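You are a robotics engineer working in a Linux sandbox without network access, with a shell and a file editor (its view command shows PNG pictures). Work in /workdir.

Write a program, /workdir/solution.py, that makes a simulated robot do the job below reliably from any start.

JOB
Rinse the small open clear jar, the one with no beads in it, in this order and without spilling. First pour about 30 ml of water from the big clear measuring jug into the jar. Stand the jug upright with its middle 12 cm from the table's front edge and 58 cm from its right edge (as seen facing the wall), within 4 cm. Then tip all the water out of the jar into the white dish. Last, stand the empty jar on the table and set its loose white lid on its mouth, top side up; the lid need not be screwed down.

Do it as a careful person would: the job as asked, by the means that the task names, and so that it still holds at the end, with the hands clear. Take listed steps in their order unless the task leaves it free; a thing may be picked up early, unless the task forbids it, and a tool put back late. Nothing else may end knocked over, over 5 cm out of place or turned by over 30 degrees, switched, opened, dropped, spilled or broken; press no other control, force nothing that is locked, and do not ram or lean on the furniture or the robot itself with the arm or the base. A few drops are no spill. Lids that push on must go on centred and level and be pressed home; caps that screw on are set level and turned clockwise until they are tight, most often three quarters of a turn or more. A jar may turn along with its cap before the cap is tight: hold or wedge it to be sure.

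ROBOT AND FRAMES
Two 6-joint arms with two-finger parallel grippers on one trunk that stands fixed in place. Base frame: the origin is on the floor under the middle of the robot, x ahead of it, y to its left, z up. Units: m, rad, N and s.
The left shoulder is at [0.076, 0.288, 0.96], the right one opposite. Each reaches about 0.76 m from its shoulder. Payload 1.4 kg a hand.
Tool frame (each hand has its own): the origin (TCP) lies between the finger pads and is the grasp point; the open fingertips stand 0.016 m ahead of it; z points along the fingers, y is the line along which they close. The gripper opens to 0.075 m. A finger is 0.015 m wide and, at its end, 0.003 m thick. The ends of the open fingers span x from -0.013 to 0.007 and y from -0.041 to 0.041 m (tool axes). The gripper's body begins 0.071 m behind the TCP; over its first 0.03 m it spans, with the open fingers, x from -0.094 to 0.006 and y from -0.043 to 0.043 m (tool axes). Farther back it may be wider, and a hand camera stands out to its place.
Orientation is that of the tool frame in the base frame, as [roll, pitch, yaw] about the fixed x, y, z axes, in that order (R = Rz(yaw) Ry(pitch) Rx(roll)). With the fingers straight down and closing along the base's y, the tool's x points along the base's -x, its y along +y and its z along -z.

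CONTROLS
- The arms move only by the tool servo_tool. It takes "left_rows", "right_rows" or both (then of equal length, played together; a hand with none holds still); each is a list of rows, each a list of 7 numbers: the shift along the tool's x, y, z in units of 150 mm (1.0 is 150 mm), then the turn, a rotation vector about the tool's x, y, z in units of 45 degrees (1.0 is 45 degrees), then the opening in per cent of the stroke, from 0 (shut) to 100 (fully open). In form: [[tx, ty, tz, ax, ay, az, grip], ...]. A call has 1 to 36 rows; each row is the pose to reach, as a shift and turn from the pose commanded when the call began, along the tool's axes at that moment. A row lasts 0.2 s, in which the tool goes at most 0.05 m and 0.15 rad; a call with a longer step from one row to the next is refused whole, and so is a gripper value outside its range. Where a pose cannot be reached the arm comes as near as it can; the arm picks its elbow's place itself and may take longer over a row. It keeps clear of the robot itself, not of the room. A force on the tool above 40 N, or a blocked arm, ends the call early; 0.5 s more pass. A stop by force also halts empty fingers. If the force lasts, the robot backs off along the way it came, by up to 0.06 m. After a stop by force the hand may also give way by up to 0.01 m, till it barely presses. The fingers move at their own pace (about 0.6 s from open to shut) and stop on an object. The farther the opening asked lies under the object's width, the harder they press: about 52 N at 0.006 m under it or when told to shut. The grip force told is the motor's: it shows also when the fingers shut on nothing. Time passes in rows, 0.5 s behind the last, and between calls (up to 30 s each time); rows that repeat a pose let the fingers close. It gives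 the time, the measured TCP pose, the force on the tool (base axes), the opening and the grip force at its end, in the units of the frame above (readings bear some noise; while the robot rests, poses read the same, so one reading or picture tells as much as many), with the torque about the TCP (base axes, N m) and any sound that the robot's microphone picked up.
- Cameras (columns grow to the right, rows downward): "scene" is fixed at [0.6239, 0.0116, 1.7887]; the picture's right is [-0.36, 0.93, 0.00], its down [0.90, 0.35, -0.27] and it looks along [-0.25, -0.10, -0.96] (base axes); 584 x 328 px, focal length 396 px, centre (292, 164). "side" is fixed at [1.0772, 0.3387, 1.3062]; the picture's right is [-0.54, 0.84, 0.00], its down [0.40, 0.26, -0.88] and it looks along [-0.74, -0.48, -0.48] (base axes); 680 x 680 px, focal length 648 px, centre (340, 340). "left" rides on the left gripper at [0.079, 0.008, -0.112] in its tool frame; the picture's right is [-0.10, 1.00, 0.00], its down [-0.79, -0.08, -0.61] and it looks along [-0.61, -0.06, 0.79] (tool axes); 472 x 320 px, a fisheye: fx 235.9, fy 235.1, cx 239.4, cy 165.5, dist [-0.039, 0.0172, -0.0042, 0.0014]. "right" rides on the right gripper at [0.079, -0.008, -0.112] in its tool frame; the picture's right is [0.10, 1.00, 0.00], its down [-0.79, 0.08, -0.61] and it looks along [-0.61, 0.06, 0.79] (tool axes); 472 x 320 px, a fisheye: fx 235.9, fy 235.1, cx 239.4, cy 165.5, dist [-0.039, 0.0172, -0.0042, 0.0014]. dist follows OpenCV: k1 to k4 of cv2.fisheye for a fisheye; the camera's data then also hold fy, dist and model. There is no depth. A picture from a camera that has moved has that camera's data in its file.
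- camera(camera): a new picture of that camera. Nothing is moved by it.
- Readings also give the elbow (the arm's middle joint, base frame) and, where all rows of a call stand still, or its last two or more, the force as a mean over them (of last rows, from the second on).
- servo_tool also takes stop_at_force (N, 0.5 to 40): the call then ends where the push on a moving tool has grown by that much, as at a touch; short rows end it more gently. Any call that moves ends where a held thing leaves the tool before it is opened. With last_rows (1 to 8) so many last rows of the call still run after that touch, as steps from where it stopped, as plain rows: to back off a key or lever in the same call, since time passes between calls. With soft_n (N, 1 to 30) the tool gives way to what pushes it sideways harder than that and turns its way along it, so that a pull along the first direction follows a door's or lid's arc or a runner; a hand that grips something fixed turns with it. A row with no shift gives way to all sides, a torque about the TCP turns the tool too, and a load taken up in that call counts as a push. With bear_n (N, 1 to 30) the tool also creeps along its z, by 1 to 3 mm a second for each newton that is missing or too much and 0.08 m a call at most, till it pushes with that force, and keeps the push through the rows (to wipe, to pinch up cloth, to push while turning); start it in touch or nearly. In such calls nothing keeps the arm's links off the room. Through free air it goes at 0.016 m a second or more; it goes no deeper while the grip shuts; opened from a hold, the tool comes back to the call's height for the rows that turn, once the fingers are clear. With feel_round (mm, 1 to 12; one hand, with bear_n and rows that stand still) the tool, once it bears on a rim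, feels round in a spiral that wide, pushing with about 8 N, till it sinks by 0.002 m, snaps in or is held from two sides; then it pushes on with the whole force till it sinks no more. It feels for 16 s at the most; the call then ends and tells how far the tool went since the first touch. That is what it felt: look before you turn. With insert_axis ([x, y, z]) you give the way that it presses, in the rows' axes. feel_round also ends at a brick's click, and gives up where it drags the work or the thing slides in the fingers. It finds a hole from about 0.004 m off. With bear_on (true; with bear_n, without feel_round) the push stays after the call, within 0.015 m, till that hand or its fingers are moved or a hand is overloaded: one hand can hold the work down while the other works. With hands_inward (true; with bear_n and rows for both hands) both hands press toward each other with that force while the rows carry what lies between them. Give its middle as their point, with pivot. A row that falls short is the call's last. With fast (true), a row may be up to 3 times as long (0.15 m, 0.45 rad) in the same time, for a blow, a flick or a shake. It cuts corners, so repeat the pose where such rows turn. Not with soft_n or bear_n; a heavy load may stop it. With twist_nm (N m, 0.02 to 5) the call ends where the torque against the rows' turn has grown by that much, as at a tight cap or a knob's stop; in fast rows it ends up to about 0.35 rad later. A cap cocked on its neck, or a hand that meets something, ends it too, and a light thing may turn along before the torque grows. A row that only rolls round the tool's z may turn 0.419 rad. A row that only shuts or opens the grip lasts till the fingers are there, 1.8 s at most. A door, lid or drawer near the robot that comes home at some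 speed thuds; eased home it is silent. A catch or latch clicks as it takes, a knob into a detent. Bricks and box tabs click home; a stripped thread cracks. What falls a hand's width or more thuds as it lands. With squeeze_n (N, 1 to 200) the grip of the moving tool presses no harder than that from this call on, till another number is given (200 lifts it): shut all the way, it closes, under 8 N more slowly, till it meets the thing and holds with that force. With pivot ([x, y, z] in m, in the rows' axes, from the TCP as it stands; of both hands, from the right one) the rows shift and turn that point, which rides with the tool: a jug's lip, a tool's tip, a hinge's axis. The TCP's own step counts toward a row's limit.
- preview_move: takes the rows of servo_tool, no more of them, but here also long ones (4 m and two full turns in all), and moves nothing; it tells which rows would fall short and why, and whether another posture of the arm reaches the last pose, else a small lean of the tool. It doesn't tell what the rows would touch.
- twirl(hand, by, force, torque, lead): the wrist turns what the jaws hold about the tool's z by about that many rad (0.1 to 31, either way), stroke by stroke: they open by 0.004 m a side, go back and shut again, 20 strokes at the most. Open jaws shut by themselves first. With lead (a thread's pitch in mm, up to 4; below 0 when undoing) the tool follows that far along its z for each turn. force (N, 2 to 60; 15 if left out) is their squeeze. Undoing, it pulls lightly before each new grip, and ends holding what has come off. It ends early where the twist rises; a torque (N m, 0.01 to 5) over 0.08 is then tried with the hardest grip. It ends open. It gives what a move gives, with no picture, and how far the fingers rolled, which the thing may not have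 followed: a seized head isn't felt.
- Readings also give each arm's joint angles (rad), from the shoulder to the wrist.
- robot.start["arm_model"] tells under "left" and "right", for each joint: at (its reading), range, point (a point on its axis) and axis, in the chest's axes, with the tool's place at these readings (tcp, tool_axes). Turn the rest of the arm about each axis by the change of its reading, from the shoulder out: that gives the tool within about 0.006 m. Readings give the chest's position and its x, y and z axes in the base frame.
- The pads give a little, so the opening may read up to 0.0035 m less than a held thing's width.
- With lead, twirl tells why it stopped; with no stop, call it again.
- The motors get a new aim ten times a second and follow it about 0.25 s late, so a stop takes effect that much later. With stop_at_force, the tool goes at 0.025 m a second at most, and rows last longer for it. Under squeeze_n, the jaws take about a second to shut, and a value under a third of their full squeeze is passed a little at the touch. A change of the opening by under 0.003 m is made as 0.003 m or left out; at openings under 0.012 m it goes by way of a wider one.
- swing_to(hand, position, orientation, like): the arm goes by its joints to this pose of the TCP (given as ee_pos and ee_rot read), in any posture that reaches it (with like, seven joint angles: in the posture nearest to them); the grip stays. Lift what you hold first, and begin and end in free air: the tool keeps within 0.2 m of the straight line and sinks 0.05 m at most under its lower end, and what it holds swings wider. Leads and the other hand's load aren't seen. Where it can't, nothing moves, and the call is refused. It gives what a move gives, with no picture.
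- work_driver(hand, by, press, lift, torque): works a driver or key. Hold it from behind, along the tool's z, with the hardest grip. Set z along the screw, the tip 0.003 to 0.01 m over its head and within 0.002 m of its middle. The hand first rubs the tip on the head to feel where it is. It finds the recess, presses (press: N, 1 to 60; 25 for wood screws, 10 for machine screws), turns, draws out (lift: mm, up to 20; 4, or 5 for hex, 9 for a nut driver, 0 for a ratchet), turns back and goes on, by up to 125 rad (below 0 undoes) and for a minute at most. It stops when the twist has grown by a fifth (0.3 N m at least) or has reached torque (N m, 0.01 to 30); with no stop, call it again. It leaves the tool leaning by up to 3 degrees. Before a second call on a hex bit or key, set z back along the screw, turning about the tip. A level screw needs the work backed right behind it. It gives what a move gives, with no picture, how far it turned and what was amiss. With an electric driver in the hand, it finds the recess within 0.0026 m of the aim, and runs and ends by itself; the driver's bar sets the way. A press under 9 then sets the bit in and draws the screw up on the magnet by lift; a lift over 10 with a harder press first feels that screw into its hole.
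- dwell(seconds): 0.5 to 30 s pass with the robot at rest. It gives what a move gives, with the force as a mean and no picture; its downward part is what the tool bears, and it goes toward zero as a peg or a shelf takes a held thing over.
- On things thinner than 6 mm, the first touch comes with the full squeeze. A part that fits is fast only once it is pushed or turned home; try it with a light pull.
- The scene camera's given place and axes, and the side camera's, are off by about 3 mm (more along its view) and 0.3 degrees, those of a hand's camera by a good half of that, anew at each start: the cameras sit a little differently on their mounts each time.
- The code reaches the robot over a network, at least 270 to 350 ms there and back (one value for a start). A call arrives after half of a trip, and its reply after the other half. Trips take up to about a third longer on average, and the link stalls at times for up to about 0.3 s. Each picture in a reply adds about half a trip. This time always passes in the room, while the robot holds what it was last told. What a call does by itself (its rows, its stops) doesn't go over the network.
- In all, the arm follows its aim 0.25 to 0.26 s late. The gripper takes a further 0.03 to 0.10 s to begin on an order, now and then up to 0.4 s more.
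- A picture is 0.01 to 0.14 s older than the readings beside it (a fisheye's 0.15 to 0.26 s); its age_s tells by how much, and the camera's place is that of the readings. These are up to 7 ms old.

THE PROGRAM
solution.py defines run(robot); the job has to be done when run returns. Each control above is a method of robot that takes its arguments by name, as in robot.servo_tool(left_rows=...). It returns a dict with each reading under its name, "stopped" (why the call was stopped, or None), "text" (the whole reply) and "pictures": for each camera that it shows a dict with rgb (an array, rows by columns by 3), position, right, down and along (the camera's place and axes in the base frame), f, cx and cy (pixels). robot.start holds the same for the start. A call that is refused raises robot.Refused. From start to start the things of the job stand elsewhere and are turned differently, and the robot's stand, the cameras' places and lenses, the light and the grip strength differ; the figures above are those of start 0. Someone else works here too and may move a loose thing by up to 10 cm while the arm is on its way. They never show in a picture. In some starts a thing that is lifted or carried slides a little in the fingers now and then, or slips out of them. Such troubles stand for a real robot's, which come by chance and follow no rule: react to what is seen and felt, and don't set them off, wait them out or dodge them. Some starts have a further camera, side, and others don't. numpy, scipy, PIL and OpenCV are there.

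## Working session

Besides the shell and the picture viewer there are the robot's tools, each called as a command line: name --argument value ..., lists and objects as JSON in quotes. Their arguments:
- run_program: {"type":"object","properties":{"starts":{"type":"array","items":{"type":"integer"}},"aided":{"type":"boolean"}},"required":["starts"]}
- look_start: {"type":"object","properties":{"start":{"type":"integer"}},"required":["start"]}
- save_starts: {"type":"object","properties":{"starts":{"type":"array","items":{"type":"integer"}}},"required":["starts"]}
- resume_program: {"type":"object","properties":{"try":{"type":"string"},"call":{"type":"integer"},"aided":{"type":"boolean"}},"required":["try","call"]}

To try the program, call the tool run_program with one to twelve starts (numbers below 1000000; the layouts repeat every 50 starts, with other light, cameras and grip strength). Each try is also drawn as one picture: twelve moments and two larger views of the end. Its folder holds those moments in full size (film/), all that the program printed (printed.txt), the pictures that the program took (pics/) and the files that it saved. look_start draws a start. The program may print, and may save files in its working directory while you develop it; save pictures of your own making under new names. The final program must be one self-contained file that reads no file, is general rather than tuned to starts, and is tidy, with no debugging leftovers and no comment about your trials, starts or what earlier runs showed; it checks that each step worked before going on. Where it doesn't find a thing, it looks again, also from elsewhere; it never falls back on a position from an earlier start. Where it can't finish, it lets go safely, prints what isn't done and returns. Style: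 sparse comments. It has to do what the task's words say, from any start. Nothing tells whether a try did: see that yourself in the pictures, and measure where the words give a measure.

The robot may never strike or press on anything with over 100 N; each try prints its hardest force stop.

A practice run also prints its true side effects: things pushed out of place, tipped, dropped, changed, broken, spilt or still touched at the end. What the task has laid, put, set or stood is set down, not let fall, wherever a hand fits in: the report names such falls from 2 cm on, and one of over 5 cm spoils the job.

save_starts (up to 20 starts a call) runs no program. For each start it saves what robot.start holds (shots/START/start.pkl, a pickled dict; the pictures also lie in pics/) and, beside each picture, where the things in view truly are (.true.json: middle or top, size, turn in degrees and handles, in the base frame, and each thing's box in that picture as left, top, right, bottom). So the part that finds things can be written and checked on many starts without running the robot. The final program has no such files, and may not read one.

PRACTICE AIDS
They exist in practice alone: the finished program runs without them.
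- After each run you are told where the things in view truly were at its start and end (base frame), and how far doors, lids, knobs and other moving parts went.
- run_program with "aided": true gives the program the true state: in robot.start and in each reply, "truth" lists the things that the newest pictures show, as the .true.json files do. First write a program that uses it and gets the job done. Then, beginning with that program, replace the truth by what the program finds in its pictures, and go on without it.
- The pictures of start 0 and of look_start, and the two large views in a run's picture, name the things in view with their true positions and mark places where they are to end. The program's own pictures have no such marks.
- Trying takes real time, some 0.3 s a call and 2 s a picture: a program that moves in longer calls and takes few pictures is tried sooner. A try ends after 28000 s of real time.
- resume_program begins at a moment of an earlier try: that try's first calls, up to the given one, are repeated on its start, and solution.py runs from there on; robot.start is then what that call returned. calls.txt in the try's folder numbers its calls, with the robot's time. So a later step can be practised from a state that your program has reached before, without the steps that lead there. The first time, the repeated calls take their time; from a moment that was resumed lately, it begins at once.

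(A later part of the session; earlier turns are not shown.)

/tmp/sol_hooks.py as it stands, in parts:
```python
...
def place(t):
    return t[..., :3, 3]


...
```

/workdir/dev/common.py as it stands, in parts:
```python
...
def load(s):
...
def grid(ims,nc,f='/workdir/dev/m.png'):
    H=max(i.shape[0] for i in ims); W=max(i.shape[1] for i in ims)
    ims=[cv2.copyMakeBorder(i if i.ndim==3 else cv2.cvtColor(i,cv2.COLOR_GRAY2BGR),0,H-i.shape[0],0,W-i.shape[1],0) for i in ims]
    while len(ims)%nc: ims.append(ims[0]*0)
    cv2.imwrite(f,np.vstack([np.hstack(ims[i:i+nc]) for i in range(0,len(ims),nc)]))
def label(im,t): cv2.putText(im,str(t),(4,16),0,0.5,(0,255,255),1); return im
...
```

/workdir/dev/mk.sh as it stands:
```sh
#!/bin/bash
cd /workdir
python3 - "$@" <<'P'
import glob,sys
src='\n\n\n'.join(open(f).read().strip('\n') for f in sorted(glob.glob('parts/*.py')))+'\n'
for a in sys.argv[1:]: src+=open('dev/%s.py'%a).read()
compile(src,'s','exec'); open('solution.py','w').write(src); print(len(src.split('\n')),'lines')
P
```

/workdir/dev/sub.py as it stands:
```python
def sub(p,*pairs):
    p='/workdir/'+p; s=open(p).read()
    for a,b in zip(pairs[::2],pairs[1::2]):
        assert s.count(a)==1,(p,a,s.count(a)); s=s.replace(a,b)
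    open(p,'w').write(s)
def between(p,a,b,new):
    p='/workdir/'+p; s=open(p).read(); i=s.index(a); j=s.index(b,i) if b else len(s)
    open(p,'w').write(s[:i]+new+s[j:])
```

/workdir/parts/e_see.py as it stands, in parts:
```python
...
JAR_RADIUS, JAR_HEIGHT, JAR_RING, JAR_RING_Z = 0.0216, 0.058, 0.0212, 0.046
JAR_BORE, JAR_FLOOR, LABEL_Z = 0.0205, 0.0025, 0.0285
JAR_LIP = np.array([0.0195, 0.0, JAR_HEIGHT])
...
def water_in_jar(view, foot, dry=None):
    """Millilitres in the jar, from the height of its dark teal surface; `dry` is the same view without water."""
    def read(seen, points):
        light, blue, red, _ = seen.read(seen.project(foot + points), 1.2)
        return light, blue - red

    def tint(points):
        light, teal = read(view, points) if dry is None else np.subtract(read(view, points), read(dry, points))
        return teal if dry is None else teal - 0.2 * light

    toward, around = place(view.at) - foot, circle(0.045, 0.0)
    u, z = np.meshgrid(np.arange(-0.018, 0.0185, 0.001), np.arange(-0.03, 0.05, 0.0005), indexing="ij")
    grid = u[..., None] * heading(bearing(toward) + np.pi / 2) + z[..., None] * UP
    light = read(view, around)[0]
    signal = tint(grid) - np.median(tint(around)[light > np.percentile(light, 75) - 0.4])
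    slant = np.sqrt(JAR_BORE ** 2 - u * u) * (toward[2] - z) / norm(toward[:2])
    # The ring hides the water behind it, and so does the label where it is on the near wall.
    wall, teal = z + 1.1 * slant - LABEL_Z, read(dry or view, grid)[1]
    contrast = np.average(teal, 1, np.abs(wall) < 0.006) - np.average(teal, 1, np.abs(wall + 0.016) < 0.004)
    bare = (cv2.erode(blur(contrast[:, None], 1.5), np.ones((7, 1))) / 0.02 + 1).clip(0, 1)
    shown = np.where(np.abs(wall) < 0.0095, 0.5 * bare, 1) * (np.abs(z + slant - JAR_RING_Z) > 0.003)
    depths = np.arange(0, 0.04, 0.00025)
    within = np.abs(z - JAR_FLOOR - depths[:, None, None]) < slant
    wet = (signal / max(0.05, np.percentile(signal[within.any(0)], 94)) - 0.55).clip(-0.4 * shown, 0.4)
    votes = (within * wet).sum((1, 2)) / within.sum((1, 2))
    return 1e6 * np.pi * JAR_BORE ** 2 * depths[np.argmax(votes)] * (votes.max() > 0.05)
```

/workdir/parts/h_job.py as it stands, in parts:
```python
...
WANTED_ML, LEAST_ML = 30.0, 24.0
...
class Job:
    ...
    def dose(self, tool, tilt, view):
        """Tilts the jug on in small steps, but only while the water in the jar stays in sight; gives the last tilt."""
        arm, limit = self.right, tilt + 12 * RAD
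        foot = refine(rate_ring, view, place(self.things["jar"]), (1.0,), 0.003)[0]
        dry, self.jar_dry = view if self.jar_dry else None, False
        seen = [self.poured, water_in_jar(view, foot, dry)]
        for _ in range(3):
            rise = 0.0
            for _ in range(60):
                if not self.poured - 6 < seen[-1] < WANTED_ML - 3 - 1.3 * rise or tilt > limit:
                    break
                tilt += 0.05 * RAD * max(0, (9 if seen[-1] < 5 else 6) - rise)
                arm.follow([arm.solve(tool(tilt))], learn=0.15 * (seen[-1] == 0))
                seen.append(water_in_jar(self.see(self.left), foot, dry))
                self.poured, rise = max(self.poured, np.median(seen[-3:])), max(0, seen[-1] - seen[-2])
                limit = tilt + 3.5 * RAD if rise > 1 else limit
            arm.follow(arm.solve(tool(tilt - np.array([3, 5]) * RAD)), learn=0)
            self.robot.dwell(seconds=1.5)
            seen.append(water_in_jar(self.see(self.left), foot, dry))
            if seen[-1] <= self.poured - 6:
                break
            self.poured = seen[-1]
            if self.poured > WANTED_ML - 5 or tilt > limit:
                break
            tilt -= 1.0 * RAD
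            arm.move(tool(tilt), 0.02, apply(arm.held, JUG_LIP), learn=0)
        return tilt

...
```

run_program --starts '[247,248,249,219,210,214,200,223,231,238,206,242]'

```text
start 247: the program ran to its end; ended at 386 s after 160 calls; force stops 0; side effects: none; picture: runs/046_start247/film.png
truly, at the start (base frame, m): water jug middle [0.414, -0.288, 0.832], turned 32.0 degrees; spare bead jar middle [0.337, 0.036, 0.789], turned -79.0 degrees; work table top [0.7, 0.0, 0.76], turned -90.0 degrees; sorting dish middle [0.486, 0.234, 0.772], turned -160.0 degrees; jar lid middle [0.4, 0.1, 0.766], turned -90.0 degrees; steel bangle middle [0.7, -0.335, 0.762], turned -90.0 degrees; round-nose pliers handle middle [0.582, -0.105, 0.766], turned to -0.0 degrees (shut 0.0, open 15.0); brass bangle middle [0.67, -0.42, 0.762], turned -90.0 degrees; round-nose pliers middle [0.607, -0.101, 0.766], turned -90.0 degrees; sponge middle [0.63, -0.53, 0.776]; gift box lid middle [0.82, -0.36, 0.781], turned -90.0 degrees; gift box middle [0.82, -0.36, 0.773], turned -90.0 degrees; phone middle [0.822, -0.154, 0.764], turned -105.0 degrees; flat-nose pliers middle [0.789, -0.064, 0.765], turned -90.0 degrees; cleaner time key middle [0.836, -0.494, 0.802], slid to -0.0 (shut 0.0, open 0.002); flat-nose pliers handle middle [0.784, -0.025, 0.764], turned to -0.0 degrees (shut 0.0, open 24.0)
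truly, at the end (base frame, m): water jug middle [0.416, -0.163, 0.832], turned -111.0 degrees; spare bead jar middle [0.376, 0.177, 0.789], turned -131.0 degrees; work table top [0.7, 0.0, 0.76], turned -90.0 degrees; sorting dish middle [0.486, 0.234, 0.772], turned -160.0 degrees; jar lid middle [0.376, 0.177, 0.818], turned -88.0 degrees; kitchen scale tare button middle [0.574, 0.565, 0.779], slid to -0.0 (shut 0.0, open 0.002)
truly, parts that move: round-nose pliers handle turns from 0 (shut) to 15 (open) degrees: -0 at the start, -0 to -0 on the way, -0 at the end; cleaner time key slides from 0 (shut) to 2 (open) mm: -0 at the start, -0 to -0 on the way, -0 at the end; flat-nose pliers handle turns from 0 (shut) to 24 (open) degrees: -0 at the start, -0 to -0 on the way, -0 at the end; kitchen scale tare button slides from 0 (shut) to 2 (open) mm: -0 at the start, -0 to -0 on the way, -0 at the end; cleaner start key slides from 0 (shut) to 2 (open) mm: -0 at the start, -0 to -0 on the way, -0 at the end
About 28 ml are in the jar.
Done.

start 248: the program ran to its end; ended at 554 s after 221 calls; force stops 0; side effects: none; picture: runs/046_start248/film.png
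truly, at the start (base frame, m): water jug middle [0.66, -0.261, 0.832], turned 2.0 degrees; spare bead jar middle [0.651, -0.092, 0.789], turned 174.0 degrees; work table top [0.8, 0.0, 0.76], turned -90.0 degrees; sorting dish middle [0.492, 0.194, 0.772], turned 107.0 degrees; jar lid middle [0.5, 0.1, 0.766], turned -90.0 degrees
truly, at the end (base frame, m): water jug middle [0.509, -0.166, 0.832], turned -110.0 degrees; spare bead jar middle [0.474, 0.002, 0.789], turned 140.0 degrees; work table top [0.8, 0.0, 0.76], turned -90.0 degrees; sorting dish middle [0.492, 0.194, 0.772], turned 107.0 degrees; jar lid middle [0.474, 0.002, 0.818], turned -90.0 degrees
truly, parts that move: round-nose pliers handle turns from 0 (shut) to 15 (open) degrees: -0 at the start, -0 to -0 on the way, -0 at the end; bead drop turns from -125 (shut) to 125 (open) degrees: -101.1 at the start, -101.1 to -101.1 on the way, -101.1 at the end; bead drop turns from -125 (shut) to 125 (open) degrees: 101 at the start, 101 to 101 on the way, 101 at the end; flat-nose pliers handle turns from 0 (shut) to 24 (open) degrees: -0 at the start, -0 to -0 on the way, -0 at the end; bead drop turns from -125 (shut) to 125 (open) degrees: -24.5 at the start, -24.5 to -24.5 on the way, -24.5 at the end; bead drop turns from -125 (shut) to 133 (open) degrees: 125.6 at the start, 125.6 to 125.6 on the way, 125.6 at the end; bead drop turns from -125 (shut) to 125 (open) degrees: -35.8 at the start, -35.8 to -35.8 on the way, -35.8 at the end; bead drop turns from -125 (shut) to 125 (open) degrees: 98.8 at the start, 98.8 to 98.8 on the way, 98.8 at the end
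While pouring 30 ml into the jar: the jug has slid too far in the fingers.
About 29 ml are in the jar.
Done.

start 249: the program ran to its end; ended at 389 s after 173 calls; force stops 0; side effects: none; picture: runs/046_start249/film.png
truly, at the start (base frame, m): water jug middle [0.505, -0.247, 0.832], turned -89.0 degrees; spare bead jar middle [0.381, 0.018, 0.789], turned -70.0 degrees; work table top [0.75, 0.05, 0.76], turned -90.0 degrees; sorting dish middle [0.561, 0.187, 0.772], turned -89.0 degrees; jar lid middle [0.45, 0.15, 0.766], turned -90.0 degrees; sorting dish middle [0.68, 0.38, 0.772], turned -90.0 degrees; sponge middle [0.68, -0.48, 0.776]; brass bangle middle [0.72, -0.37, 0.762], turned -90.0 degrees; round-nose pliers handle middle [0.632, -0.055, 0.766], turned to -0.0 degrees (shut 0.0, open 15.0); ear hook middle [0.705, 0.126, 0.761], turned -29.0 degrees; steel bangle middle [0.75, -0.285, 0.762], turned -90.0 degrees; round-nose pliers middle [0.657, -0.051, 0.766], turned -90.0 degrees; bead link middle [0.722, 0.113, 0.763], turned 66.0 degrees; ear hook middle [0.721, 0.1, 0.761], turned -5.0 degrees; kitchen scale tare button middle [0.624, 0.615, 0.779], slid to -0.0 (shut 0.0, open 0.002); ear hook middle [0.72, 0.095, 0.761], turned -92.0 degrees
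truly, at the end (base frame, m): water jug middle [0.475, -0.12, 0.832], turned -111.0 degrees; spare bead jar middle [0.455, 0.058, 0.789], turned -130.0 degrees; work table top [0.75, 0.05, 0.76], turned -90.0 degrees; sorting dish middle [0.561, 0.187, 0.772], turned -89.0 degrees; jar lid middle [0.455, 0.058, 0.818], turned -90.0 degrees
truly, parts that move: round-nose pliers handle turns from 0 (shut) to 15 (open) degrees: -0 at the start, -0 to -0 on the way, -0 at the end; kitchen scale tare button slides from 0 (shut) to 2 (open) mm: -0 at the start, -0 to -0 on the way, -0 at the end; bead drop turns from -125 (shut) to 125 (open) degrees: -101.1 at the start, -101.1 to -101.1 on the way, -101.1 at the end
About 31 ml are in the jar.
Done.

start 219: the program ran to its end; ended at 385 s after 162 calls; force stops 0; side effects: none; picture: runs/046_start219/film.png
truly, at the start (base frame, m): water jug middle [0.464, -0.225, 0.832], turned -66.0 degrees; spare bead jar middle [0.327, 0.116, 0.789], turned 71.0 degrees; work table top [0.7, 0.05, 0.76], turned -90.0 degrees; sorting dish middle [0.495, 0.305, 0.772], turned 76.0 degrees; jar lid middle [0.4, 0.15, 0.766], turned -90.0 degrees; sponge middle [0.63, -0.48, 0.776]; round-nose pliers handle middle [0.582, -0.055, 0.766], turned to -0.0 degrees (shut 0.0, open 15.0); brass bangle middle [0.67, -0.37, 0.762], turned -90.0 degrees; round-nose pliers middle [0.607, -0.051, 0.766], turned -90.0 degrees; steel bangle middle [0.7, -0.285, 0.762], turned -90.0 degrees; head pin middle [0.618, 0.264, 0.761], turned 160.0 degrees; head pin middle [0.622, 0.264, 0.761], turned 164.0 degrees; ear hook middle [0.642, 0.205, 0.761], turned -35.0 degrees; head pin middle [0.626, 0.263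, 0.761], turned 169.0 degrees; head pin middle [0.631, 0.264, 0.761], turned 174.0 degrees
truly, at the end (base frame, m): water jug middle [0.418, -0.116, 0.832], turned -110.0 degrees; spare bead jar middle [0.462, 0.079, 0.789], turned 13.0 degrees; work table top [0.7, 0.05, 0.76], turned -90.0 degrees; sorting dish middle [0.495, 0.305, 0.772], turned 76.0 degrees; jar lid middle [0.462, 0.079, 0.818], turned -90.0 degrees
truly, parts that move: round-nose pliers handle turns from 0 (shut) to 15 (open) degrees: -0 at the start, -0 to -0 on the way, -0 at the end; cleaner start key slides from 0 (shut) to 2 (open) mm: -0 at the start, -0 to -0 on the way, -0 at the end; bead drop turns from -125 (shut) to 125 (open) degrees: -101.1 at the start, -101.1 to -101.1 on the way, -101.1 at the end; kitchen scale tare button slides from 0 (shut) to 2 (open) mm: -0 at the start, -0 to -0 on the way, -0 at the end
About 28 ml are in the jar.
Done.

start 210: the program ran to its end; ended at 394 s after 172 calls; force stops 0; side effects: none; picture: runs/046_start210/film.png
truly, at the start (base frame, m): water jug middle [0.547, -0.223, 0.832], turned -49.0 degrees; spare bead jar middle [0.591, 0.091, 0.789], turned -119.0 degrees; work table top [0.75, 0.1, 0.76], turned -90.0 degrees; sorting dish middle [0.503, 0.348, 0.772], turned 33.0 degrees; jar lid middle [0.45, 0.2, 0.766], turned -90.0 degrees; sponge middle [0.68, -0.43, 0.776]; brass bangle middle [0.72, -0.32, 0.762], turned -90.0 degrees; steel bangle middle [0.75, -0.235, 0.762], turned -90.0 degrees; round-nose pliers handle middle [0.632, -0.005, 0.766], turned to -0.0 degrees (shut 0.0, open 15.0); round-nose pliers middle [0.657, -0.001, 0.766], turned -90.0 degrees
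truly, at the end (base frame, m): water jug middle [0.459, -0.068, 0.832], turned -121.0 degrees; spare bead jar middle [0.482, 0.125, 0.789], turned -104.0 degrees; work table top [0.75, 0.1, 0.76], turned -90.0 degrees; sorting dish middle [0.503, 0.348, 0.772], turned 33.0 degrees; jar lid middle [0.482, 0.125, 0.818], turned -96.0 degrees
truly, parts that move: round-nose pliers handle turns from 0 (shut) to 15 (open) degrees: -0 at the start, -0 to -0 on the way, -0 at the end; cleaner start key slides from 0 (shut) to 2 (open) mm: -0 at the start, -0 to -0 on the way, -0 at the end; bead drop turns from -125 (shut) to 125 (open) degrees: -101.1 at the start, -101.1 to -101.1 on the way, -101.1 at the end; cleaner lid turns from 0 (shut) to 100 (open) degrees: -0 at the start, -0 to -0 on the way, -0 at the end; bead drop turns from -125 (shut) to 125 (open) degrees: -101.1 at the start, -101.1 to -101.1 on the way, -101.1 at the end; bead drop turns from -125 (shut) to 125 (open) degrees: -67.2 at the start, -67.2 to -67.2 on the way, -67.2 at the end
About 25 ml are in the jar.
Done.

start 214: the program ran to its end; ended at 343 s after 151 calls; force stops 0; side effects: none; picture: runs/046_start214/film.png
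truly, at the start (base frame, m): water jug middle [0.565, -0.204, 0.832], turned 172.0 degrees; spare bead jar middle [0.347, 0.074, 0.789], turned 65.0 degrees; work table top [0.7, 0.05, 0.76], turned -90.0 degrees; sorting dish middle [0.48, 0.241, 0.772], turned -104.0 degrees; jar lid middle [0.4, 0.15, 0.766], turned -90.0 degrees; brass bangle middle [0.67, -0.37, 0.762], turned -90.0 degrees; sponge middle [0.63, -0.48, 0.776]; steel bangle middle [0.7, -0.285, 0.762], turned -90.0 degrees; round-nose pliers handle middle [0.582, -0.055, 0.766], turned to -0.0 degrees (shut 0.0, open 15.0); round-nose pliers middle [0.607, -0.051, 0.766], turned -90.0 degrees; gift box lid middle [0.82, -0.31, 0.781], turned -90.0 degrees; gift box middle [0.82, -0.31, 0.773], turned -90.0 degrees
truly, at the end (base frame, m): water jug middle [0.422, -0.116, 0.832], turned -111.0 degrees; spare bead jar middle [0.382, 0.242, 0.789], turned 163.0 degrees; work table top [0.7, 0.05, 0.76], turned -90.0 degrees; sorting dish middle [0.48, 0.241, 0.772], turned -104.0 degrees; jar lid middle [0.382, 0.242, 0.818], turned -88.0 degrees
truly, parts that move: round-nose pliers handle turns from 0 (shut) to 15 (open) degrees: -0 at the start, -0 to -0 on the way, -0 at the end; cleaner time key slides from 0 (shut) to 2 (open) mm: -0 at the start, -0 to -0 on the way, -0 at the end; cleaner start key slides from 0 (shut) to 2 (open) mm: -0 at the start, -0 to -0 on the way, -0 at the end; cleaner lid turns from 0 (shut) to 100 (open) degrees: -0 at the start, -0 to -0 on the way, -0 at the end; bead drop turns from -125 (shut) to 125 (open) degrees: -101.1 at the start, -101.1 to -101.1 on the way, -101.1 at the end; flat-nose pliers handle turns from 0 (shut) to 24 (open) degrees: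 -0 at the start, -0 to -0 on the way, -0 at the end; kitchen scale tare button slides from 0 (shut) to 2 (open) mm: -0 at the start, -0 to -0 on the way, -0 at the end
About 29 ml are in the jar.
Done.

start 200: the program ran to its end; ended at 392 s after 167 calls; force stops 0; side effects: none; picture: runs/046_start200/film.png
truly, at the start (base frame, m): water jug middle [0.561, -0.297, 0.832], turned -95.0 degrees; spare bead jar middle [0.619, 0.098, 0.789], turned -128.0 degrees; work table top [0.8, 0.0, 0.76], turned -90.0 degrees; sorting dish middle [0.476, 0.191, 0.772], turned -60.0 degrees; jar lid middle [0.5, 0.1, 0.766], turned -90.0 degrees
truly, at the end (base frame, m): water jug middle [0.516, -0.165, 0.832], turned -121.0 degrees; spare bead jar middle [0.485, -0.002, 0.789], turned 179.0 degrees; work table top [0.8, 0.0, 0.76], turned -90.0 degrees; sorting dish middle [0.476, 0.191, 0.772], turned -60.0 degrees; jar lid middle [0.485, -0.002, 0.818], turned -89.0 degrees
truly, parts that move: round-nose pliers handle turns from 0 (shut) to 15 (open) degrees: -0 at the start, -0 to -0 on the way, -0 at the end; cleaner time key slides from 0 (shut) to 2 (open) mm: -0 at the start, -0 to -0 on the way, -0 at the end; flat-nose pliers handle turns from 0 (shut) to 24 (open) degrees: -0 at the start, -0 to -0 on the way, -0 at the end; cleaner start key slides from 0 (shut) to 2 (open) mm: -0 at the start, -0 to -0 on the way, -0 at the end; kitchen scale tare button slides from 0 (shut) to 2 (open) mm: -0 at the start, -0 to -0 on the way, -0 at the end; bead drop turns from -125 (shut) to 125 (open) degrees: -101.1 at the start, -101.1 to -101.1 on the way, -101.1 at the end; bead drop turns from -125 (shut) to 125 (open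) degrees: -101.1 at the start, -101.1 to -101.1 on the way, -101.1 at the end; bead drop turns from -125 (shut) to 125 (open) degrees: -67.2 at the start, -67.2 to -67.2 on the way, -67.2 at the end
About 29 ml are in the jar.
Done.

start 223: the program ran to its end; ended at 394 s after 171 calls; force stops 0; side effects: none; picture: runs/046_start223/film.png
truly, at the start (base frame, m): water jug middle [0.481, -0.237, 0.832], turned -113.0 degrees; spare bead jar middle [0.402, 0.045, 0.789], turned 117.0 degrees; work table top [0.75, 0.05, 0.76], turned -90.0 degrees; sorting dish middle [0.479, 0.282, 0.772], turned 64.0 degrees; jar lid middle [0.45, 0.15, 0.766], turned -90.0 degrees
truly, at the end (base frame, m): water jug middle [0.464, -0.12, 0.832], turned -99.0 degrees; spare bead jar middle [0.445, 0.065, 0.789], turned 50.0 degrees; work table top [0.75, 0.05, 0.76], turned -90.0 degrees; sorting dish middle [0.479, 0.282, 0.772], turned 64.0 degrees; jar lid middle [0.445, 0.065, 0.818], turned -90.0 degrees
truly, parts that move: round-nose pliers handle turns from 0 (shut) to 15 (open) degrees: -0 at the start, -0 to -0 on the way, -0 at the end; cleaner time key slides from 0 (shut) to 2 (open) mm: -0 at the start, -0 to -0 on the way, -0 at the end; bead drop turns from -125 (shut) to 125 (open) degrees: -101.1 at the start, -101.1 to -101.1 on the way, -101.1 at the end; flat-nose pliers handle turns from 0 (shut) to 24 (open) degrees: -0 at the start, -0 to -0 on the way, -0 at the end; kitchen scale tare button slides from 0 (shut) to 2 (open) mm: -0 at the start, -0 to -0 on the way, -0 at the end
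About 32 ml are in the jar.
Done.

start 231: the program ran to its end; ended at 337 s after 149 calls; force stops 0; side effects: none; picture: runs/046_start231/film.png
truly, at the start (base frame, m): water jug middle [0.587, -0.171, 0.832], turned 176.0 degrees; spare bead jar middle [0.462, -0.03, 0.789], turned -57.0 degrees; work table top [0.8, 0.0, 0.76], turned -90.0 degrees; sorting dish middle [0.517, 0.202, 0.772], turned 137.0 degrees; jar lid middle [0.5, 0.1, 0.766], turned -90.0 degrees; round-nose pliers handle middle [0.682, -0.105, 0.766], turned to -0.0 degrees (shut 0.0, open 15.0); round-nose pliers middle [0.707, -0.101, 0.766], turned -90.0 degrees; brass bangle middle [0.77, -0.42, 0.762], turned -90.0 degrees; sponge middle [0.73, -0.53, 0.776]; steel bangle middle [0.8, -0.335, 0.762], turned -90.0 degrees
truly, at the end (base frame, m): water jug middle [0.522, -0.17, 0.832], turned -108.0 degrees; spare bead jar middle [0.476, 0.021, 0.789], turned 23.0 degrees; work table top [0.8, 0.0, 0.76], turned -90.0 degrees; sorting dish middle [0.517, 0.202, 0.772], turned 137.0 degrees; jar lid middle [0.476, 0.021, 0.818], turned -90.0 degrees
truly, parts that move: round-nose pliers handle turns from 0 (shut) to 15 (open) degrees: -0 at the start, -0 to -0 on the way, -0 at the end; kitchen scale tare button slides from 0 (shut) to 2 (open) mm: -0 at the start, -0 to -0 on the way, -0 at the end; bead drop turns from -125 (shut) to 125 (open) degrees: -101.1 at the start, -101.1 to -101.1 on the way, -101.1 at the end
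About 29 ml are in the jar.
Done.

start 238: the program ran to its end; ended at 382 s after 161 calls; force stops 0; side effects: none; picture: runs/046_start238/film.png
truly, at the start (base frame, m): water jug middle [0.63, -0.282, 0.832], turned 105.0 degrees; spare bead jar middle [0.447, 0.004, 0.789], turned -112.0 degrees; work table top [0.8, 0.0, 0.76], turned -90.0 degrees; sorting dish middle [0.523, 0.252, 0.772], turned 36.0 degrees; jar lid middle [0.5, 0.1, 0.766], turned -90.0 degrees
truly, at the end (base frame, m): water jug middle [0.514, -0.168, 0.832], turned -110.0 degrees; spare bead jar middle [0.495, 0.003, 0.789], turned -157.0 degrees; work table top [0.8, 0.0, 0.76], turned -90.0 degrees; sorting dish middle [0.523, 0.252, 0.772], turned 36.0 degrees; jar lid middle [0.495, 0.003, 0.818], turned -100.0 degrees
truly, parts that move: round-nose pliers handle turns from 0 (shut) to 15 (open) degrees: -0 at the start, -0 to -0 on the way, -0 at the end; bead drop turns from -125 (shut) to 125 (open) degrees: -101.1 at the start, -101.1 to -101.1 on the way, -101.1 at the end; flat-nose pliers handle turns from 0 (shut) to 24 (open) degrees: -0 at the start, -0 to -0 on the way, -0 at the end; kitchen scale tare button slides from 0 (shut) to 2 (open) mm: -0 at the start, -0 to -0 on the way, -0 at the end
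About 27 ml are in the jar.
Done.

start 206: the program ran to its end; ended at 518 s after 250 calls; force stops 0; side effects: none; picture: runs/046_start206/film.png
truly, at the start (base frame, m): water jug middle [0.549, -0.159, 0.832], turned -83.0 degrees; spare bead jar middle [0.523, 0.066, 0.789], turned 48.0 degrees; work table top [0.75, 0.1, 0.76], turned -90.0 degrees; sorting dish middle [0.539, 0.314, 0.772], turned 61.0 degrees; jar lid middle [0.45, 0.2, 0.766], turned -90.0 degrees; sponge middle [0.68, -0.43, 0.776]; brass bangle middle [0.72, -0.32, 0.762], turned -90.0 degrees; steel bangle middle [0.75, -0.235, 0.762], turned -90.0 degrees; round-nose pliers handle middle [0.632, -0.005, 0.766], turned to -0.0 degrees (shut 0.0, open 15.0); round-nose pliers middle [0.657, -0.001, 0.766], turned -90.0 degrees
truly, at the end (base frame, m): water jug middle [0.469, -0.072, 0.832], turned -131.0 degrees; spare bead jar middle [0.43, 0.279, 0.789], turned 39.0 degrees; work table top [0.75, 0.1, 0.76], turned -90.0 degrees; sorting dish middle [0.539, 0.314, 0.772], turned 61.0 degrees; jar lid middle [0.43, 0.279, 0.818], turned -89.0 degrees
truly, parts that move: round-nose pliers handle turns from 0 (shut) to 15 (open) degrees: -0 at the start, -0 to -0 on the way, -0 at the end; cleaner time key slides from 0 (shut) to 2 (open) mm: -0 at the start, -0 to -0 on the way, -0 at the end; cleaner start key slides from 0 (shut) to 2 (open) mm: -0 at the start, -0 to -0 on the way, -0 at the end; flat-nose pliers handle turns from 0 (shut) to 24 (open) degrees: -0 at the start, -0 to -0 on the way, -0 at the end; kitchen scale tare button slides from 0 (shut) to 2 (open) mm: -0 at the start, -0 to -0 on the way, -0 at the end; bead drop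 turns from -125 (shut) to 125 (open) degrees: -101.1 at the start, -101.1 to -101.1 on the way, -101.1 at the end
While pouring 30 ml into the jar: too little water was seen in the jar.
About 28 ml are in the jar.
Done.

start 242: the program ran to its end; ended at 419 s after 181 calls; force stops 0; side effects: none; picture: runs/046_start242/film.png
truly, at the start (base frame, m): water jug middle [0.652, -0.18, 0.832], turned -150.0 degrees; spare bead jar middle [0.551, 0.086, 0.789], turned -177.0 degrees; work table top [0.8, 0.1, 0.76], turned -90.0 degrees; sorting dish middle [0.626, 0.339, 0.772], turned -11.0 degrees; jar lid middle [0.5, 0.2, 0.766], turned -90.0 degrees; sponge middle [0.73, -0.43, 0.776]; brass bangle middle [0.77, -0.32, 0.762], turned -90.0 degrees; steel bangle middle [0.8, -0.235, 0.762], turned -90.0 degrees; round-nose pliers handle middle [0.682, -0.005, 0.766], turned to -0.0 degrees (shut 0.0, open 15.0); round-nose pliers middle [0.707, -0.001, 0.766], turned -90.0 degrees
truly, at the end (base frame, m): water jug middle [0.512, -0.07, 0.832], turned -122.0 degrees; spare bead jar middle [0.535, 0.12, 0.789], turned 165.0 degrees; work table top [0.8, 0.1, 0.76], turned -90.0 degrees; sorting dish middle [0.626, 0.339, 0.772], turned -11.0 degrees; jar lid middle [0.535, 0.12, 0.818], turned -90.0 degrees
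truly, parts that move: round-nose pliers handle turns from 0 (shut) to 15 (open) degrees: -0 at the start, -0 to -0 on the way, -0 at the end; bead drop turns from -125 (shut) to 125 (open) degrees: -101.1 at the start, -101.1 to -101.1 on the way, -101.1 at the end; bead drop turns from -125 (shut) to 125 (open) degrees: 101 at the start, 101 to 101 on the way, 101 at the end; flat-nose pliers handle turns from 0 (shut) to 24 (open) degrees: -0 at the start, -0 to -0 on the way, -0 at the end; bead drop turns from -125 (shut) to 144 (open) degrees: 135.7 at the start, 135.7 to 135.7 on the way, 135.7 at the end; bead drop turns from -125 (shut) to 133 (open) degrees: 125.6 at the start, 125.6 to 125.6 on the way, 125.6 at the end; bead drop turns from -125 (shut) to 125 (open) degrees: -101.1 at the start, -101.1 to -101.1 on the way, -101.1 at the end
While pouring 30 ml into the jar: the jug has slid too far in the fingers.
While pouring 30 ml into the jar: the right arm stopped: out of reach.
About 30 ml are in the jar.
Done.
```

```bash
cd /workdir; cat dev/fin.py; python3 dev/fin.py 46; awk '{printf "%s:%s ", $1, substr($4,1,3)}' runs/046_start206/calls.txt | cut -c1-2300
```

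```text
# last pouring picture and final scene of each try of a clean run
exec(open('dev/common.py').read())
ims=[]
for d in sorted(glob.glob('runs/%03d_*'%int(sys.argv[1]))):
    P=sorted(glob.glob(d+'/pics/*.png'))[4:]; best=cur=[]
    for p in P:
        cur=cur+[p] if 'left' in p else []
        if len(cur)>len(best) and 'scene' in ''.join(P[:P.index(p)]) and P.index(p)<len(P)-12: best=cur
    im=cv2.imread(best[-1])[50:230,110:260]; im=cv2.resize(im,None,fx=1.7,fy=1.7,interpolation=cv2.INTER_CUBIC)
    im=np.uint8((im*(150/np.median(im))-150).clip(-93,65)*1.6+150)
    ims.append(label(im,d.split('start')[1]))
grid(ims,6)
1:ser 2:cam 3:ser 4:cam 5:ser 6:cam 7:ser 8:ser 9:cam 10:ser 11:cam 12:ser 13:cam 14:cam 15:ser 16:cam 17:ser 18:cam 19:ser 20:ser 21:cam 22:ser 23:ser 24:ser 25:ser 26:ser 27:ser 28:ser 29:ser 30:ser 31:cam 32:ser 33:ser 34:ser 35:ser 36:ser 37:ser 38:ser 39:ser 40:ser 41:ser 42:ser 43:cam 44:ser 45:cam 46:ser 47:cam 48:ser 49:ser 50:cam 51:ser 52:cam 53:ser 54:cam 55:ser 56:ser 57:ser 58:ser 59:ser 60:ser 61:cam 62:cam 63:ser 64:cam 65:cam 66:ser 67:cam 68:cam 69:ser 70:cam 71:cam 72:ser 73:cam 74:ser 75:cam 76:ser 77:cam 78:ser 79:cam 80:ser 81:cam 82:ser 83:cam 84:ser 85:cam 86:ser 87:cam 88:ser 89:cam 90:ser 91:cam 92:ser 93:cam 94:ser 95:cam 96:ser 97:cam 98:ser 99:cam 100:ser 101:dwe 102:cam 103:ser 104:ser 105:ser 106:ser 107:ser 108:ser 109:ser 110:ser 111:ser 112:ser 113:ser 114:cam 115:ser 116:cam 117:ser 118:cam 119:ser 120:cam 121:ser 122:cam 123:ser 124:cam 125:ser 126:cam 127:ser 128:ser 129:ser 130:ser 131:ser 132:ser 133:cam 134:cam 135:ser 136:cam 137:cam 138:ser 139:cam 140:cam 141:ser 142:cam 143:cam 144:ser 145:cam 146:ser 147:cam 148:ser 149:cam 150:ser 151:cam 152:ser 153:cam 154:ser 155:cam 156:ser 157:cam 158:ser 159:cam 160:ser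 161:cam 162:ser 163:cam 164:ser 165:cam 166:ser 167:cam 168:ser 169:cam 170:ser 171:cam 172:ser 173:cam 174:ser 175:cam 176:ser 177:cam 178:ser 179:cam 180:ser 181:cam 182:ser 183:cam 184:ser 185:cam 186:ser 187:cam 188:ser 189:cam 190:ser 191:cam 192:ser 193:cam 194:ser 195:cam 196:ser 197:dwe 198:cam 199:ser 200:ser 201:ser 202:ser 203:ser 204:ser 205:ser 206:ser 207:ser 208:ser 209:cam 210:ser 211:cam 212:ser 213:cam 214:ser 215:cam 216:ser 217:ser 218:ser 219:ser 220:ser 221:cam 222:ser 223:ser 224:dwe 225:ser 226:ser 227:ser 228:ser 229:ser 230:cam 231:ser 232:cam 233:ser 234:cam 235:ser 236:ser 237:ser 238:cam 239:ser 240:ser 241:ser 242:ser 243:ser 244:ser 245:ser 246:ser 247:ser 248:cam 249:ser 250:cam 
```

View /workdir/dev/m.png

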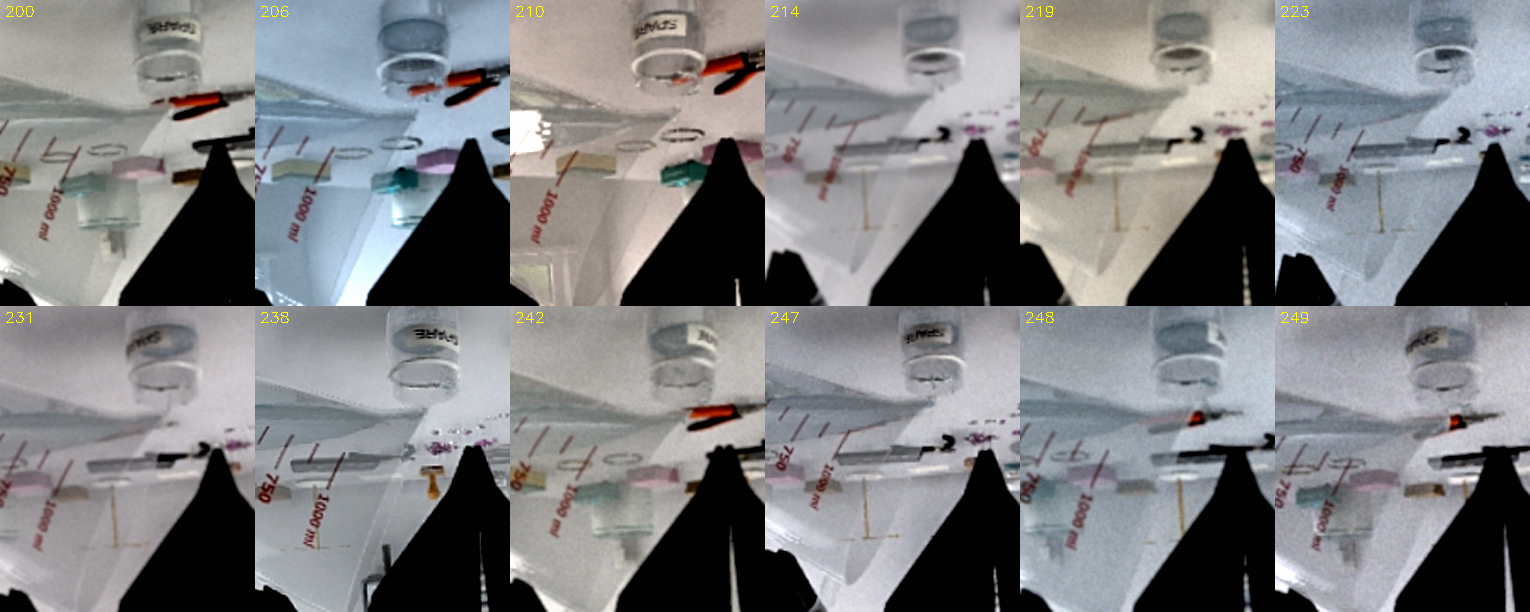

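```bash
cd /workdir; ls runs/046_start206/pics | grep png | tr '\n' ' ' | cut -c1-900; echo; cat > /tmp/t.py <<'E'
exec(open('dev/common.py').read())
P=sorted(glob.glob('runs/046_start206/pics/*.png'))
runs=[];cur=[]
for p in P:
    if 'left' in p: cur.append(p)
    else:
        if len(cur)>8: runs.append((P[P.index(cur[0])-2],cur))
        cur=[]
def V_(p):
    j=json.load(open(p[:-3]+'json')); j['rgb']=cv2.imread(p)[:,:,::-1]
    return j
print({k:v for k,v in V_(runs[0][0]).items() if k!='rgb'})
ims=[]
for dry,cur in runs:
    cur=[p for p in cur if json.load(open(p[:-3]+'json'))==json.load(open(p[:-3]+'json'))][:28 if len(cur)>20 else 15]
    for p in [dry]+cur[-7:]:
        im=cv2.imread(p)[45:135,150:250]; im=cv2.resize(im,None,fx=1.9,fy=1.9,interpolation=cv2.INTER_CUBIC)
        ims.append(label(np.uint8((im*(150/np.median(im))-150).clip(-93,65)*1.6+150),os.path.basename(p)[:3]))
grid(ims,8)
E
python3 /tmp/t.py
```

```text
000_left.png 000_right.png 000_scene.png 000_side.png 002_left.png 005_left.png 008_left.png 012_right.png 015_right.png 018_right.png 019_scene.png 022_right.png 024_right.png 029_left.png 043_scene.png 059_right.png 062_right.png 065_scene.png 069_left.png 072_left.png 074_scene.png 082_left.png 083_scene.png 085_left.png 086_scene.png 088_left.png 089_scene.png 091_left.png 092_scene.png 094_left.png 096_left.png 098_left.png 100_left.png 102_left.png 104_left.png 106_left.png 109_left.png 111_left.png 113_left.png 115_left.png 117_left.png 119_left.png 121_left.png 125_left.png 140_scene.png 142_right.png 144_right.png 147_scene.png 149_left.png 151_left.png 154_scene.png 161_left.png 162_scene.png 164_left.png 165_scene.png 167_left.png 168_scene.png 170_left.png 171_scene.png 173_left.png 175_left.png 177_left.png 179_left.png 181_left.png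 183_left.png 185_left.png 187_left.png 189

{'position': [0.3994, 0.225, 0.9081], 'right': [0.7381, 0.6662, 0.1065], 'down': [-0.0115, -0.1454, 0.9893], 'along': [0.6746, -0.7314, -0.0997], 'f': 235.9, 'cx': 239.4, 'cy': 165.5, 'fy': 235.1, 'dist': [-0.039, 0.0172, -0.0042, 0.0014], 'model': 'fisheye', 'age_s': 0.249}
```

View /workdir/dev/m.png

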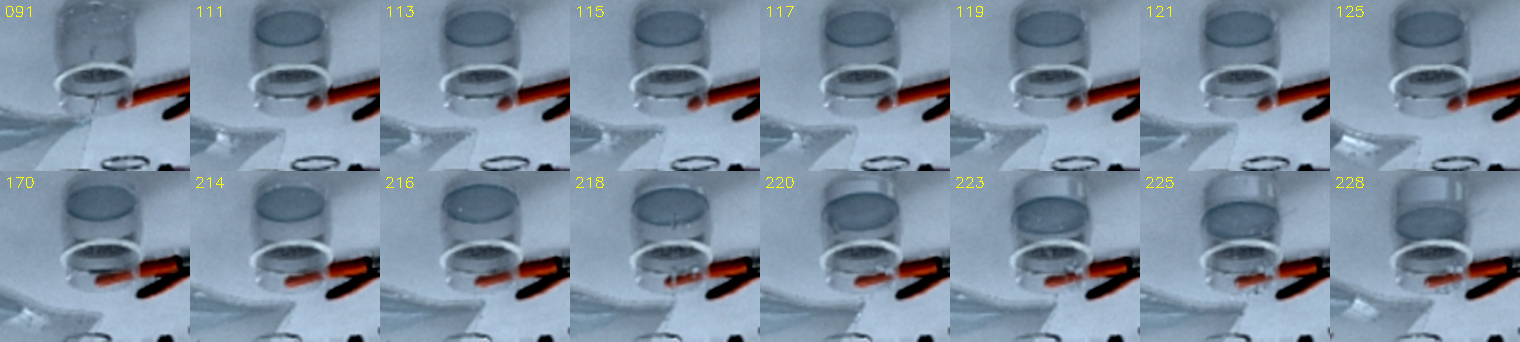

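```bash
cd /workdir; cat > dev/spill.py <<'E'

_FOOT=[]; _tipping=tipping; _empty=Job.empty
def tipping(dish,*a): return _tipping(_FOOT[0],*a)
def _e(s):
    _FOOT.append(place(s.things['jar']).copy()); print('estimate %.1f'%s.poured); _empty(s)
Job.empty=_e; Job.cap=Job.check_jug=lambda s:None
E
bash dev/mk.sh spill
```

```text
1600 lines
```

run_program --starts '[143,131,136,144]' --aided true

```text
start 143: the program ran to its end; ended at 237 s after 121 calls; force stops 0; side effects: spilled 26 ml or g; something was spilt; picture: runs/047_start143/film.png
truly, at the start (base frame, m): water jug middle [0.6, -0.288, 0.832], turned 137.0 degrees; spare bead jar middle [0.526, 0.004, 0.789], turned 148.0 degrees; work table top [0.8, 0.0, 0.76], turned -90.0 degrees; sorting dish middle [0.648, 0.097, 0.772], turned -168.0 degrees; jar lid middle [0.5, 0.1, 0.766], turned -90.0 degrees
truly, at the end (base frame, m): water jug middle [0.52, -0.163, 0.832], turned -131.0 degrees; spare bead jar middle [0.478, 0.02, 0.789], turned 168.0 degrees; work table top [0.8, 0.0, 0.76], turned -90.0 degrees; sorting dish middle [0.648, 0.097, 0.772], turned -168.0 degrees; jar lid middle [0.5, 0.1, 0.766], turned -90.0 degrees; round-nose pliers handle middle [0.682, -0.105, 0.766], turned to -0.0 degrees (shut 0.0, open 15.0); round-nose pliers middle [0.707, -0.102, 0.766], turned -90.0 degrees; ear hook middle [0.743, 0.155, 0.761], turned -35.0 degrees; bead link middle [0.772, 0.063, 0.763], turned 66.0 degrees; head pin middle [0.718, 0.214, 0.761], turned 160.0 degrees; head pin middle [0.735, 0.216, 0.761], turned 178.0 degrees; head pin middle [0.739, 0.213, 0.761], turned -178.0 degrees; ear hook middle [0.783, 0.137, 0.761], turned -151.0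 degrees; head pin middle [0.743, 0.214, 0.761], turned -174.0 degrees; ear hook middle [0.787, 0.141, 0.761], turned -1.0 degrees; head pin middle [0.747, 0.213, 0.761], turned -169.0 degrees
truly, parts that move: round-nose pliers handle turns from 0 (shut) to 15 (open) degrees: -0 at the start, -0 to -0 on the way, -0 at the end; cleaner time key slides from 0 (shut) to 2 (open) mm: -0 at the start, -0 to -0 on the way, -0 at the end; cleaner start key slides from 0 (shut) to 2 (open) mm: -0 at the start, -0 to -0 on the way, -0 at the end; bead drop turns from -125 (shut) to 125 (open) degrees: -101.1 at the start, -101.1 to -101.1 on the way, -101.1 at the end; bead drop turns from -125 (shut) to 125 (open) degrees: -67.2 at the start, -67.2 to -67.2 on the way, -67.2 at the end; bead drop turns from -125 (shut) to 125 (open) degrees: 101 at the start, 101 to 101 on the way, 101 at the end; flat-nose pliers handle turns from 0 (shut) to 24 (open) degrees: -0 at the start, -0 to -0 on the way, -0 at the end; bead drop turns from -125 (shut) to 125 (open) degrees: -101.1 at the start, -101.1 to -101.1 on the way, -101.1 at the end
About 29 ml are in the jar.
estimate 29.0
Done.

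start 131: the program ran to its end; ended at 256 s after 129 calls; force stops 0; side effects: spilled 28 ml or g; something was spilt; picture: runs/047_start131/film.png
truly, at the start (base frame, m): water jug middle [0.587, -0.171, 0.832], turned 176.0 degrees; spare bead jar middle [0.462, -0.03, 0.789], turned -57.0 degrees; work table top [0.8, 0.0, 0.76], turned -90.0 degrees; sorting dish middle [0.517, 0.202, 0.772], turned 137.0 degrees; jar lid middle [0.5, 0.1, 0.766], turned -90.0 degrees
truly, at the end (base frame, m): water jug middle [0.523, -0.166, 0.832], turned -109.0 degrees; spare bead jar middle [0.498, 0.002, 0.789], turned -127.0 degrees; work table top [0.8, 0.0, 0.76], turned -90.0 degrees; sorting dish middle [0.517, 0.202, 0.772], turned 137.0 degrees; jar lid middle [0.5, 0.1, 0.766], turned -90.0 degrees; round-nose pliers handle middle [0.682, -0.105, 0.766], turned to -0.0 degrees (shut 0.0, open 15.0); round-nose pliers middle [0.707, -0.102, 0.766], turned -90.0 degrees; ear hook middle [0.755, 0.076, 0.761], turned -29.0 degrees; ear hook middle [0.771, 0.019, 0.761], turned 9.0 degrees; ear hook middle [0.771, 0.05, 0.761], turned -5.0 degrees; ear hook middle [0.77, 0.045, 0.761], turned -92.0 degrees; ear hook middle [0.743, 0.155, 0.761], turned -35.0 degrees; ear hook middle [0.77, 0.019, 0.761], turned -166.0 degrees; bead link middle [0.772, 0.063, 0.763], turned 66.0 degrees; head pin middle [0.718, 0.214, 0.761], turned 160.0 degrees; head pin middle [0.722, 0.214, 0.761], turned 164.0 degrees
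truly, parts that move: round-nose pliers handle turns from 0 (shut) to 15 (open) degrees: -0 at the start, -0 to -0 on the way, -0 at the end; bead drop turns from -125 (shut) to 125 (open) degrees: -101.1 at the start, -101.1 to -101.1 on the way, -101.1 at the end
About 30 ml are in the jar.
estimate 29.7
Done.

start 136: the program ran to its end; ended at 246 s after 115 calls; force stops 0; side effects: spilled 29 ml or g; something was spilt; picture: runs/047_start136/film.png
truly, at the start (base frame, m): water jug middle [0.546, -0.255, 0.832], turned -170.0 degrees; spare bead jar middle [0.52, 0.043, 0.789], turned 114.0 degrees; work table top [0.7, 0.05, 0.76], turned -90.0 degrees; sorting dish middle [0.504, 0.343, 0.772], turned -132.0 degrees; jar lid middle [0.4, 0.15, 0.766], turned -90.0 degrees; brass bangle middle [0.67, -0.37, 0.762], turned -90.0 degrees; sponge middle [0.63, -0.48, 0.776]; steel bangle middle [0.7, -0.285, 0.762], turned -90.0 degrees; round-nose pliers handle middle [0.582, -0.055, 0.766], turned to -0.0 degrees (shut 0.0, open 15.0); round-nose pliers middle [0.607, -0.051, 0.766], turned -90.0 degrees; gift box lid middle [0.82, -0.31, 0.781], turned -90.0 degrees; gift box middle [0.82, -0.31, 0.773], turned -90.0 degrees
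truly, at the end (base frame, m): water jug middle [0.417, -0.125, 0.832], turned -121.0 degrees; spare bead jar middle [0.454, 0.221, 0.789], turned 174.0 degrees; work table top [0.7, 0.05, 0.76], turned -90.0 degrees; sorting dish middle [0.504, 0.343, 0.772], turned -132.0 degrees; jar lid middle [0.4, 0.15, 0.766], turned -90.0 degrees; bead link middle [0.672, 0.113, 0.763], turned 66.0 degrees; sorting dish middle [0.63, 0.38, 0.772], turned -90.0 degrees; round-nose pliers handle middle [0.582, -0.055, 0.766], turned to -0.0 degrees (shut 0.0, open 15.0); bead link middle [0.728, 0.159, 0.763], turned 145.0 degrees; bead link middle [0.731, 0.146, 0.763], turned 101.0 degrees; bead link middle [0.736, 0.136, 0.763], turned 51.0 degrees; round-nose pliers middle [0.607, -0.051, 0.766], turned -90.0 degrees; bead link middle [0.743, 0.145, 0.764], turned 117.0 degrees; bead link middle [0.745, 0.138, 0.763], turned 171.0 degrees; bead drop middle [0.731, 0.075, 0.763], turned to -101.1 degrees (shut -125.0, open 125.0); bead earring middle [0.732, 0.061, 0.761], turned -117.0 degrees
truly, parts that move: round-nose pliers handle turns from 0 (shut) to 15 (open) degrees: -0 at the start, -0 to -0 on the way, -0 at the end; cleaner lid turns from 0 (shut) to 100 (open) degrees: -0 at the start, -0 to -0 on the way, -0 at the end; cleaner start key slides from 0 (shut) to 2 (open) mm: -0 at the start, -0 to -0 on the way, -0 at the end; bead drop turns from -125 (shut) to 125 (open) degrees: -101.1 at the start, -101.1 to -101.1 on the way, -101.1 at the end; flat-nose pliers handle turns from 0 (shut) to 24 (open) degrees: -0 at the start, -0 to -0 on the way, -0 at the end; bead drop turns from -125 (shut) to 125 (open) degrees: -101.1 at the start, -101.1 to -101.1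 on the way, -101.1 at the end; bead drop turns from -125 (shut) to 125 (open) degrees: 101 at the start, 101 to 101 on the way, 101 at the end; bead drop turns from -125 (shut) to 125 (open) degrees: -67.2 at the start, -67.2 to -67.2 on the way, -67.2 at the end
About 32 ml are in the jar.
estimate 31.7
Done.

start 144: the program ran to its end; ended at 243 s after 122 calls; force stops 0; side effects: spilled 28 ml or g; something was spilt; picture: runs/047_start144/film.png
truly, at the start (base frame, m): water jug middle [0.537, -0.217, 0.832], turned -173.0 degrees; spare bead jar middle [0.417, 0.054, 0.789], turned 11.0 degrees; work table top [0.75, 0.05, 0.76], turned -90.0 degrees; sorting dish middle [0.491, 0.265, 0.772], turned 85.0 degrees; jar lid middle [0.45, 0.15, 0.766], turned -90.0 degrees; brass bangle middle [0.72, -0.37, 0.762], turned -90.0 degrees; sponge middle [0.68, -0.48, 0.776]; round-nose pliers handle middle [0.632, -0.055, 0.766], turned to -0.0 degrees (shut 0.0, open 15.0); steel bangle middle [0.75, -0.285, 0.762], turned -90.0 degrees; round-nose pliers middle [0.657, -0.051, 0.766], turned -90.0 degrees
truly, at the end (base frame, m): water jug middle [0.471, -0.118, 0.832], turned -110.0 degrees; spare bead jar middle [0.452, 0.065, 0.789], turned -60.0 degrees; work table top [0.75, 0.05, 0.76], turned -90.0 degrees; sorting dish middle [0.491, 0.265, 0.772], turned 85.0 degrees; jar lid middle [0.45, 0.15, 0.766], turned -90.0 degrees; round-nose pliers handle middle [0.632, -0.055, 0.766], turned to -0.0 degrees (shut 0.0, open 15.0); ear hook middle [0.705, 0.126, 0.761], turned -29.0 degrees; round-nose pliers middle [0.657, -0.051, 0.766], turned -90.0 degrees; ear hook middle [0.721, 0.07, 0.761], turned 9.0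 degrees; ear hook middle [0.721, 0.1, 0.761], turned -5.0 degrees; ear hook middle [0.72, 0.095, 0.761], turned -92.0 degrees; bead link middle [0.722, 0.113, 0.763], turned 66.0 degrees; ear hook middle [0.72, 0.069, 0.761], turned -166.0 degrees; sorting dish middle [0.68, 0.38, 0.772], turned -90.0 degrees; flat-nose pliers handle middle [0.834, 0.025, 0.764], turned to -0.0 degrees (shut 0.0, open 24.0); flat-nose pliers middle [0.839, -0.014, 0.765], turned -90.0 degrees
truly, parts that move: round-nose pliers handle turns from 0 (shut) to 15 (open) degrees: -0 at the start, -0 to -0 on the way, -0 at the end; cleaner time key slides from 0 (shut) to 2 (open) mm: -0 at the start, -0 to -0 on the way, -0 at the end; cleaner start key slides from 0 (shut) to 2 (open) mm: -0 at the start, -0 to -0 on the way, -0 at the end; flat-nose pliers handle turns from 0 (shut) to 24 (open) degrees: -0 at the start, -0 to -0 on the way, -0 at the end; kitchen scale tare button slides from 0 (shut) to 2 (open) mm: -0 at the start, -0 to -0 on the way, -0 at the end
About 29 ml are in the jar.
estimate 29.4
Done.
```

```bash
cd /workdir; cat > /tmp/e5.py <<'E'
exec(open('dev/sub.py').read())
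sub('parts/e_see.py','JAR_BORE, JAR_FLOOR, LABEL_Z = 0.0205, 0.0025, 0.0285','JAR_BORE, JAR_FLOOR, LABEL_Z, JAR_ML_PER_M = 0.0205, 0.0025, 0.0285, 1220.0',
'return 1e6 * np.pi * JAR_BORE ** 2 * depths[np.argmax(votes)]','return JAR_ML_PER_M * depths[np.argmax(votes)]')
sub('parts/h_job.py','WANTED_ML - 3 - 1.3 * rise','WANTED_ML - 2.5 - 1.3 * rise','self.poured > WANTED_ML - 5','self.poured > WANTED_ML - 4')
E
python3 /tmp/e5.py; bash dev/mk.sh spill; awk 'length>120' solution.py | wc -l
```

```text
1600 lines
0
```

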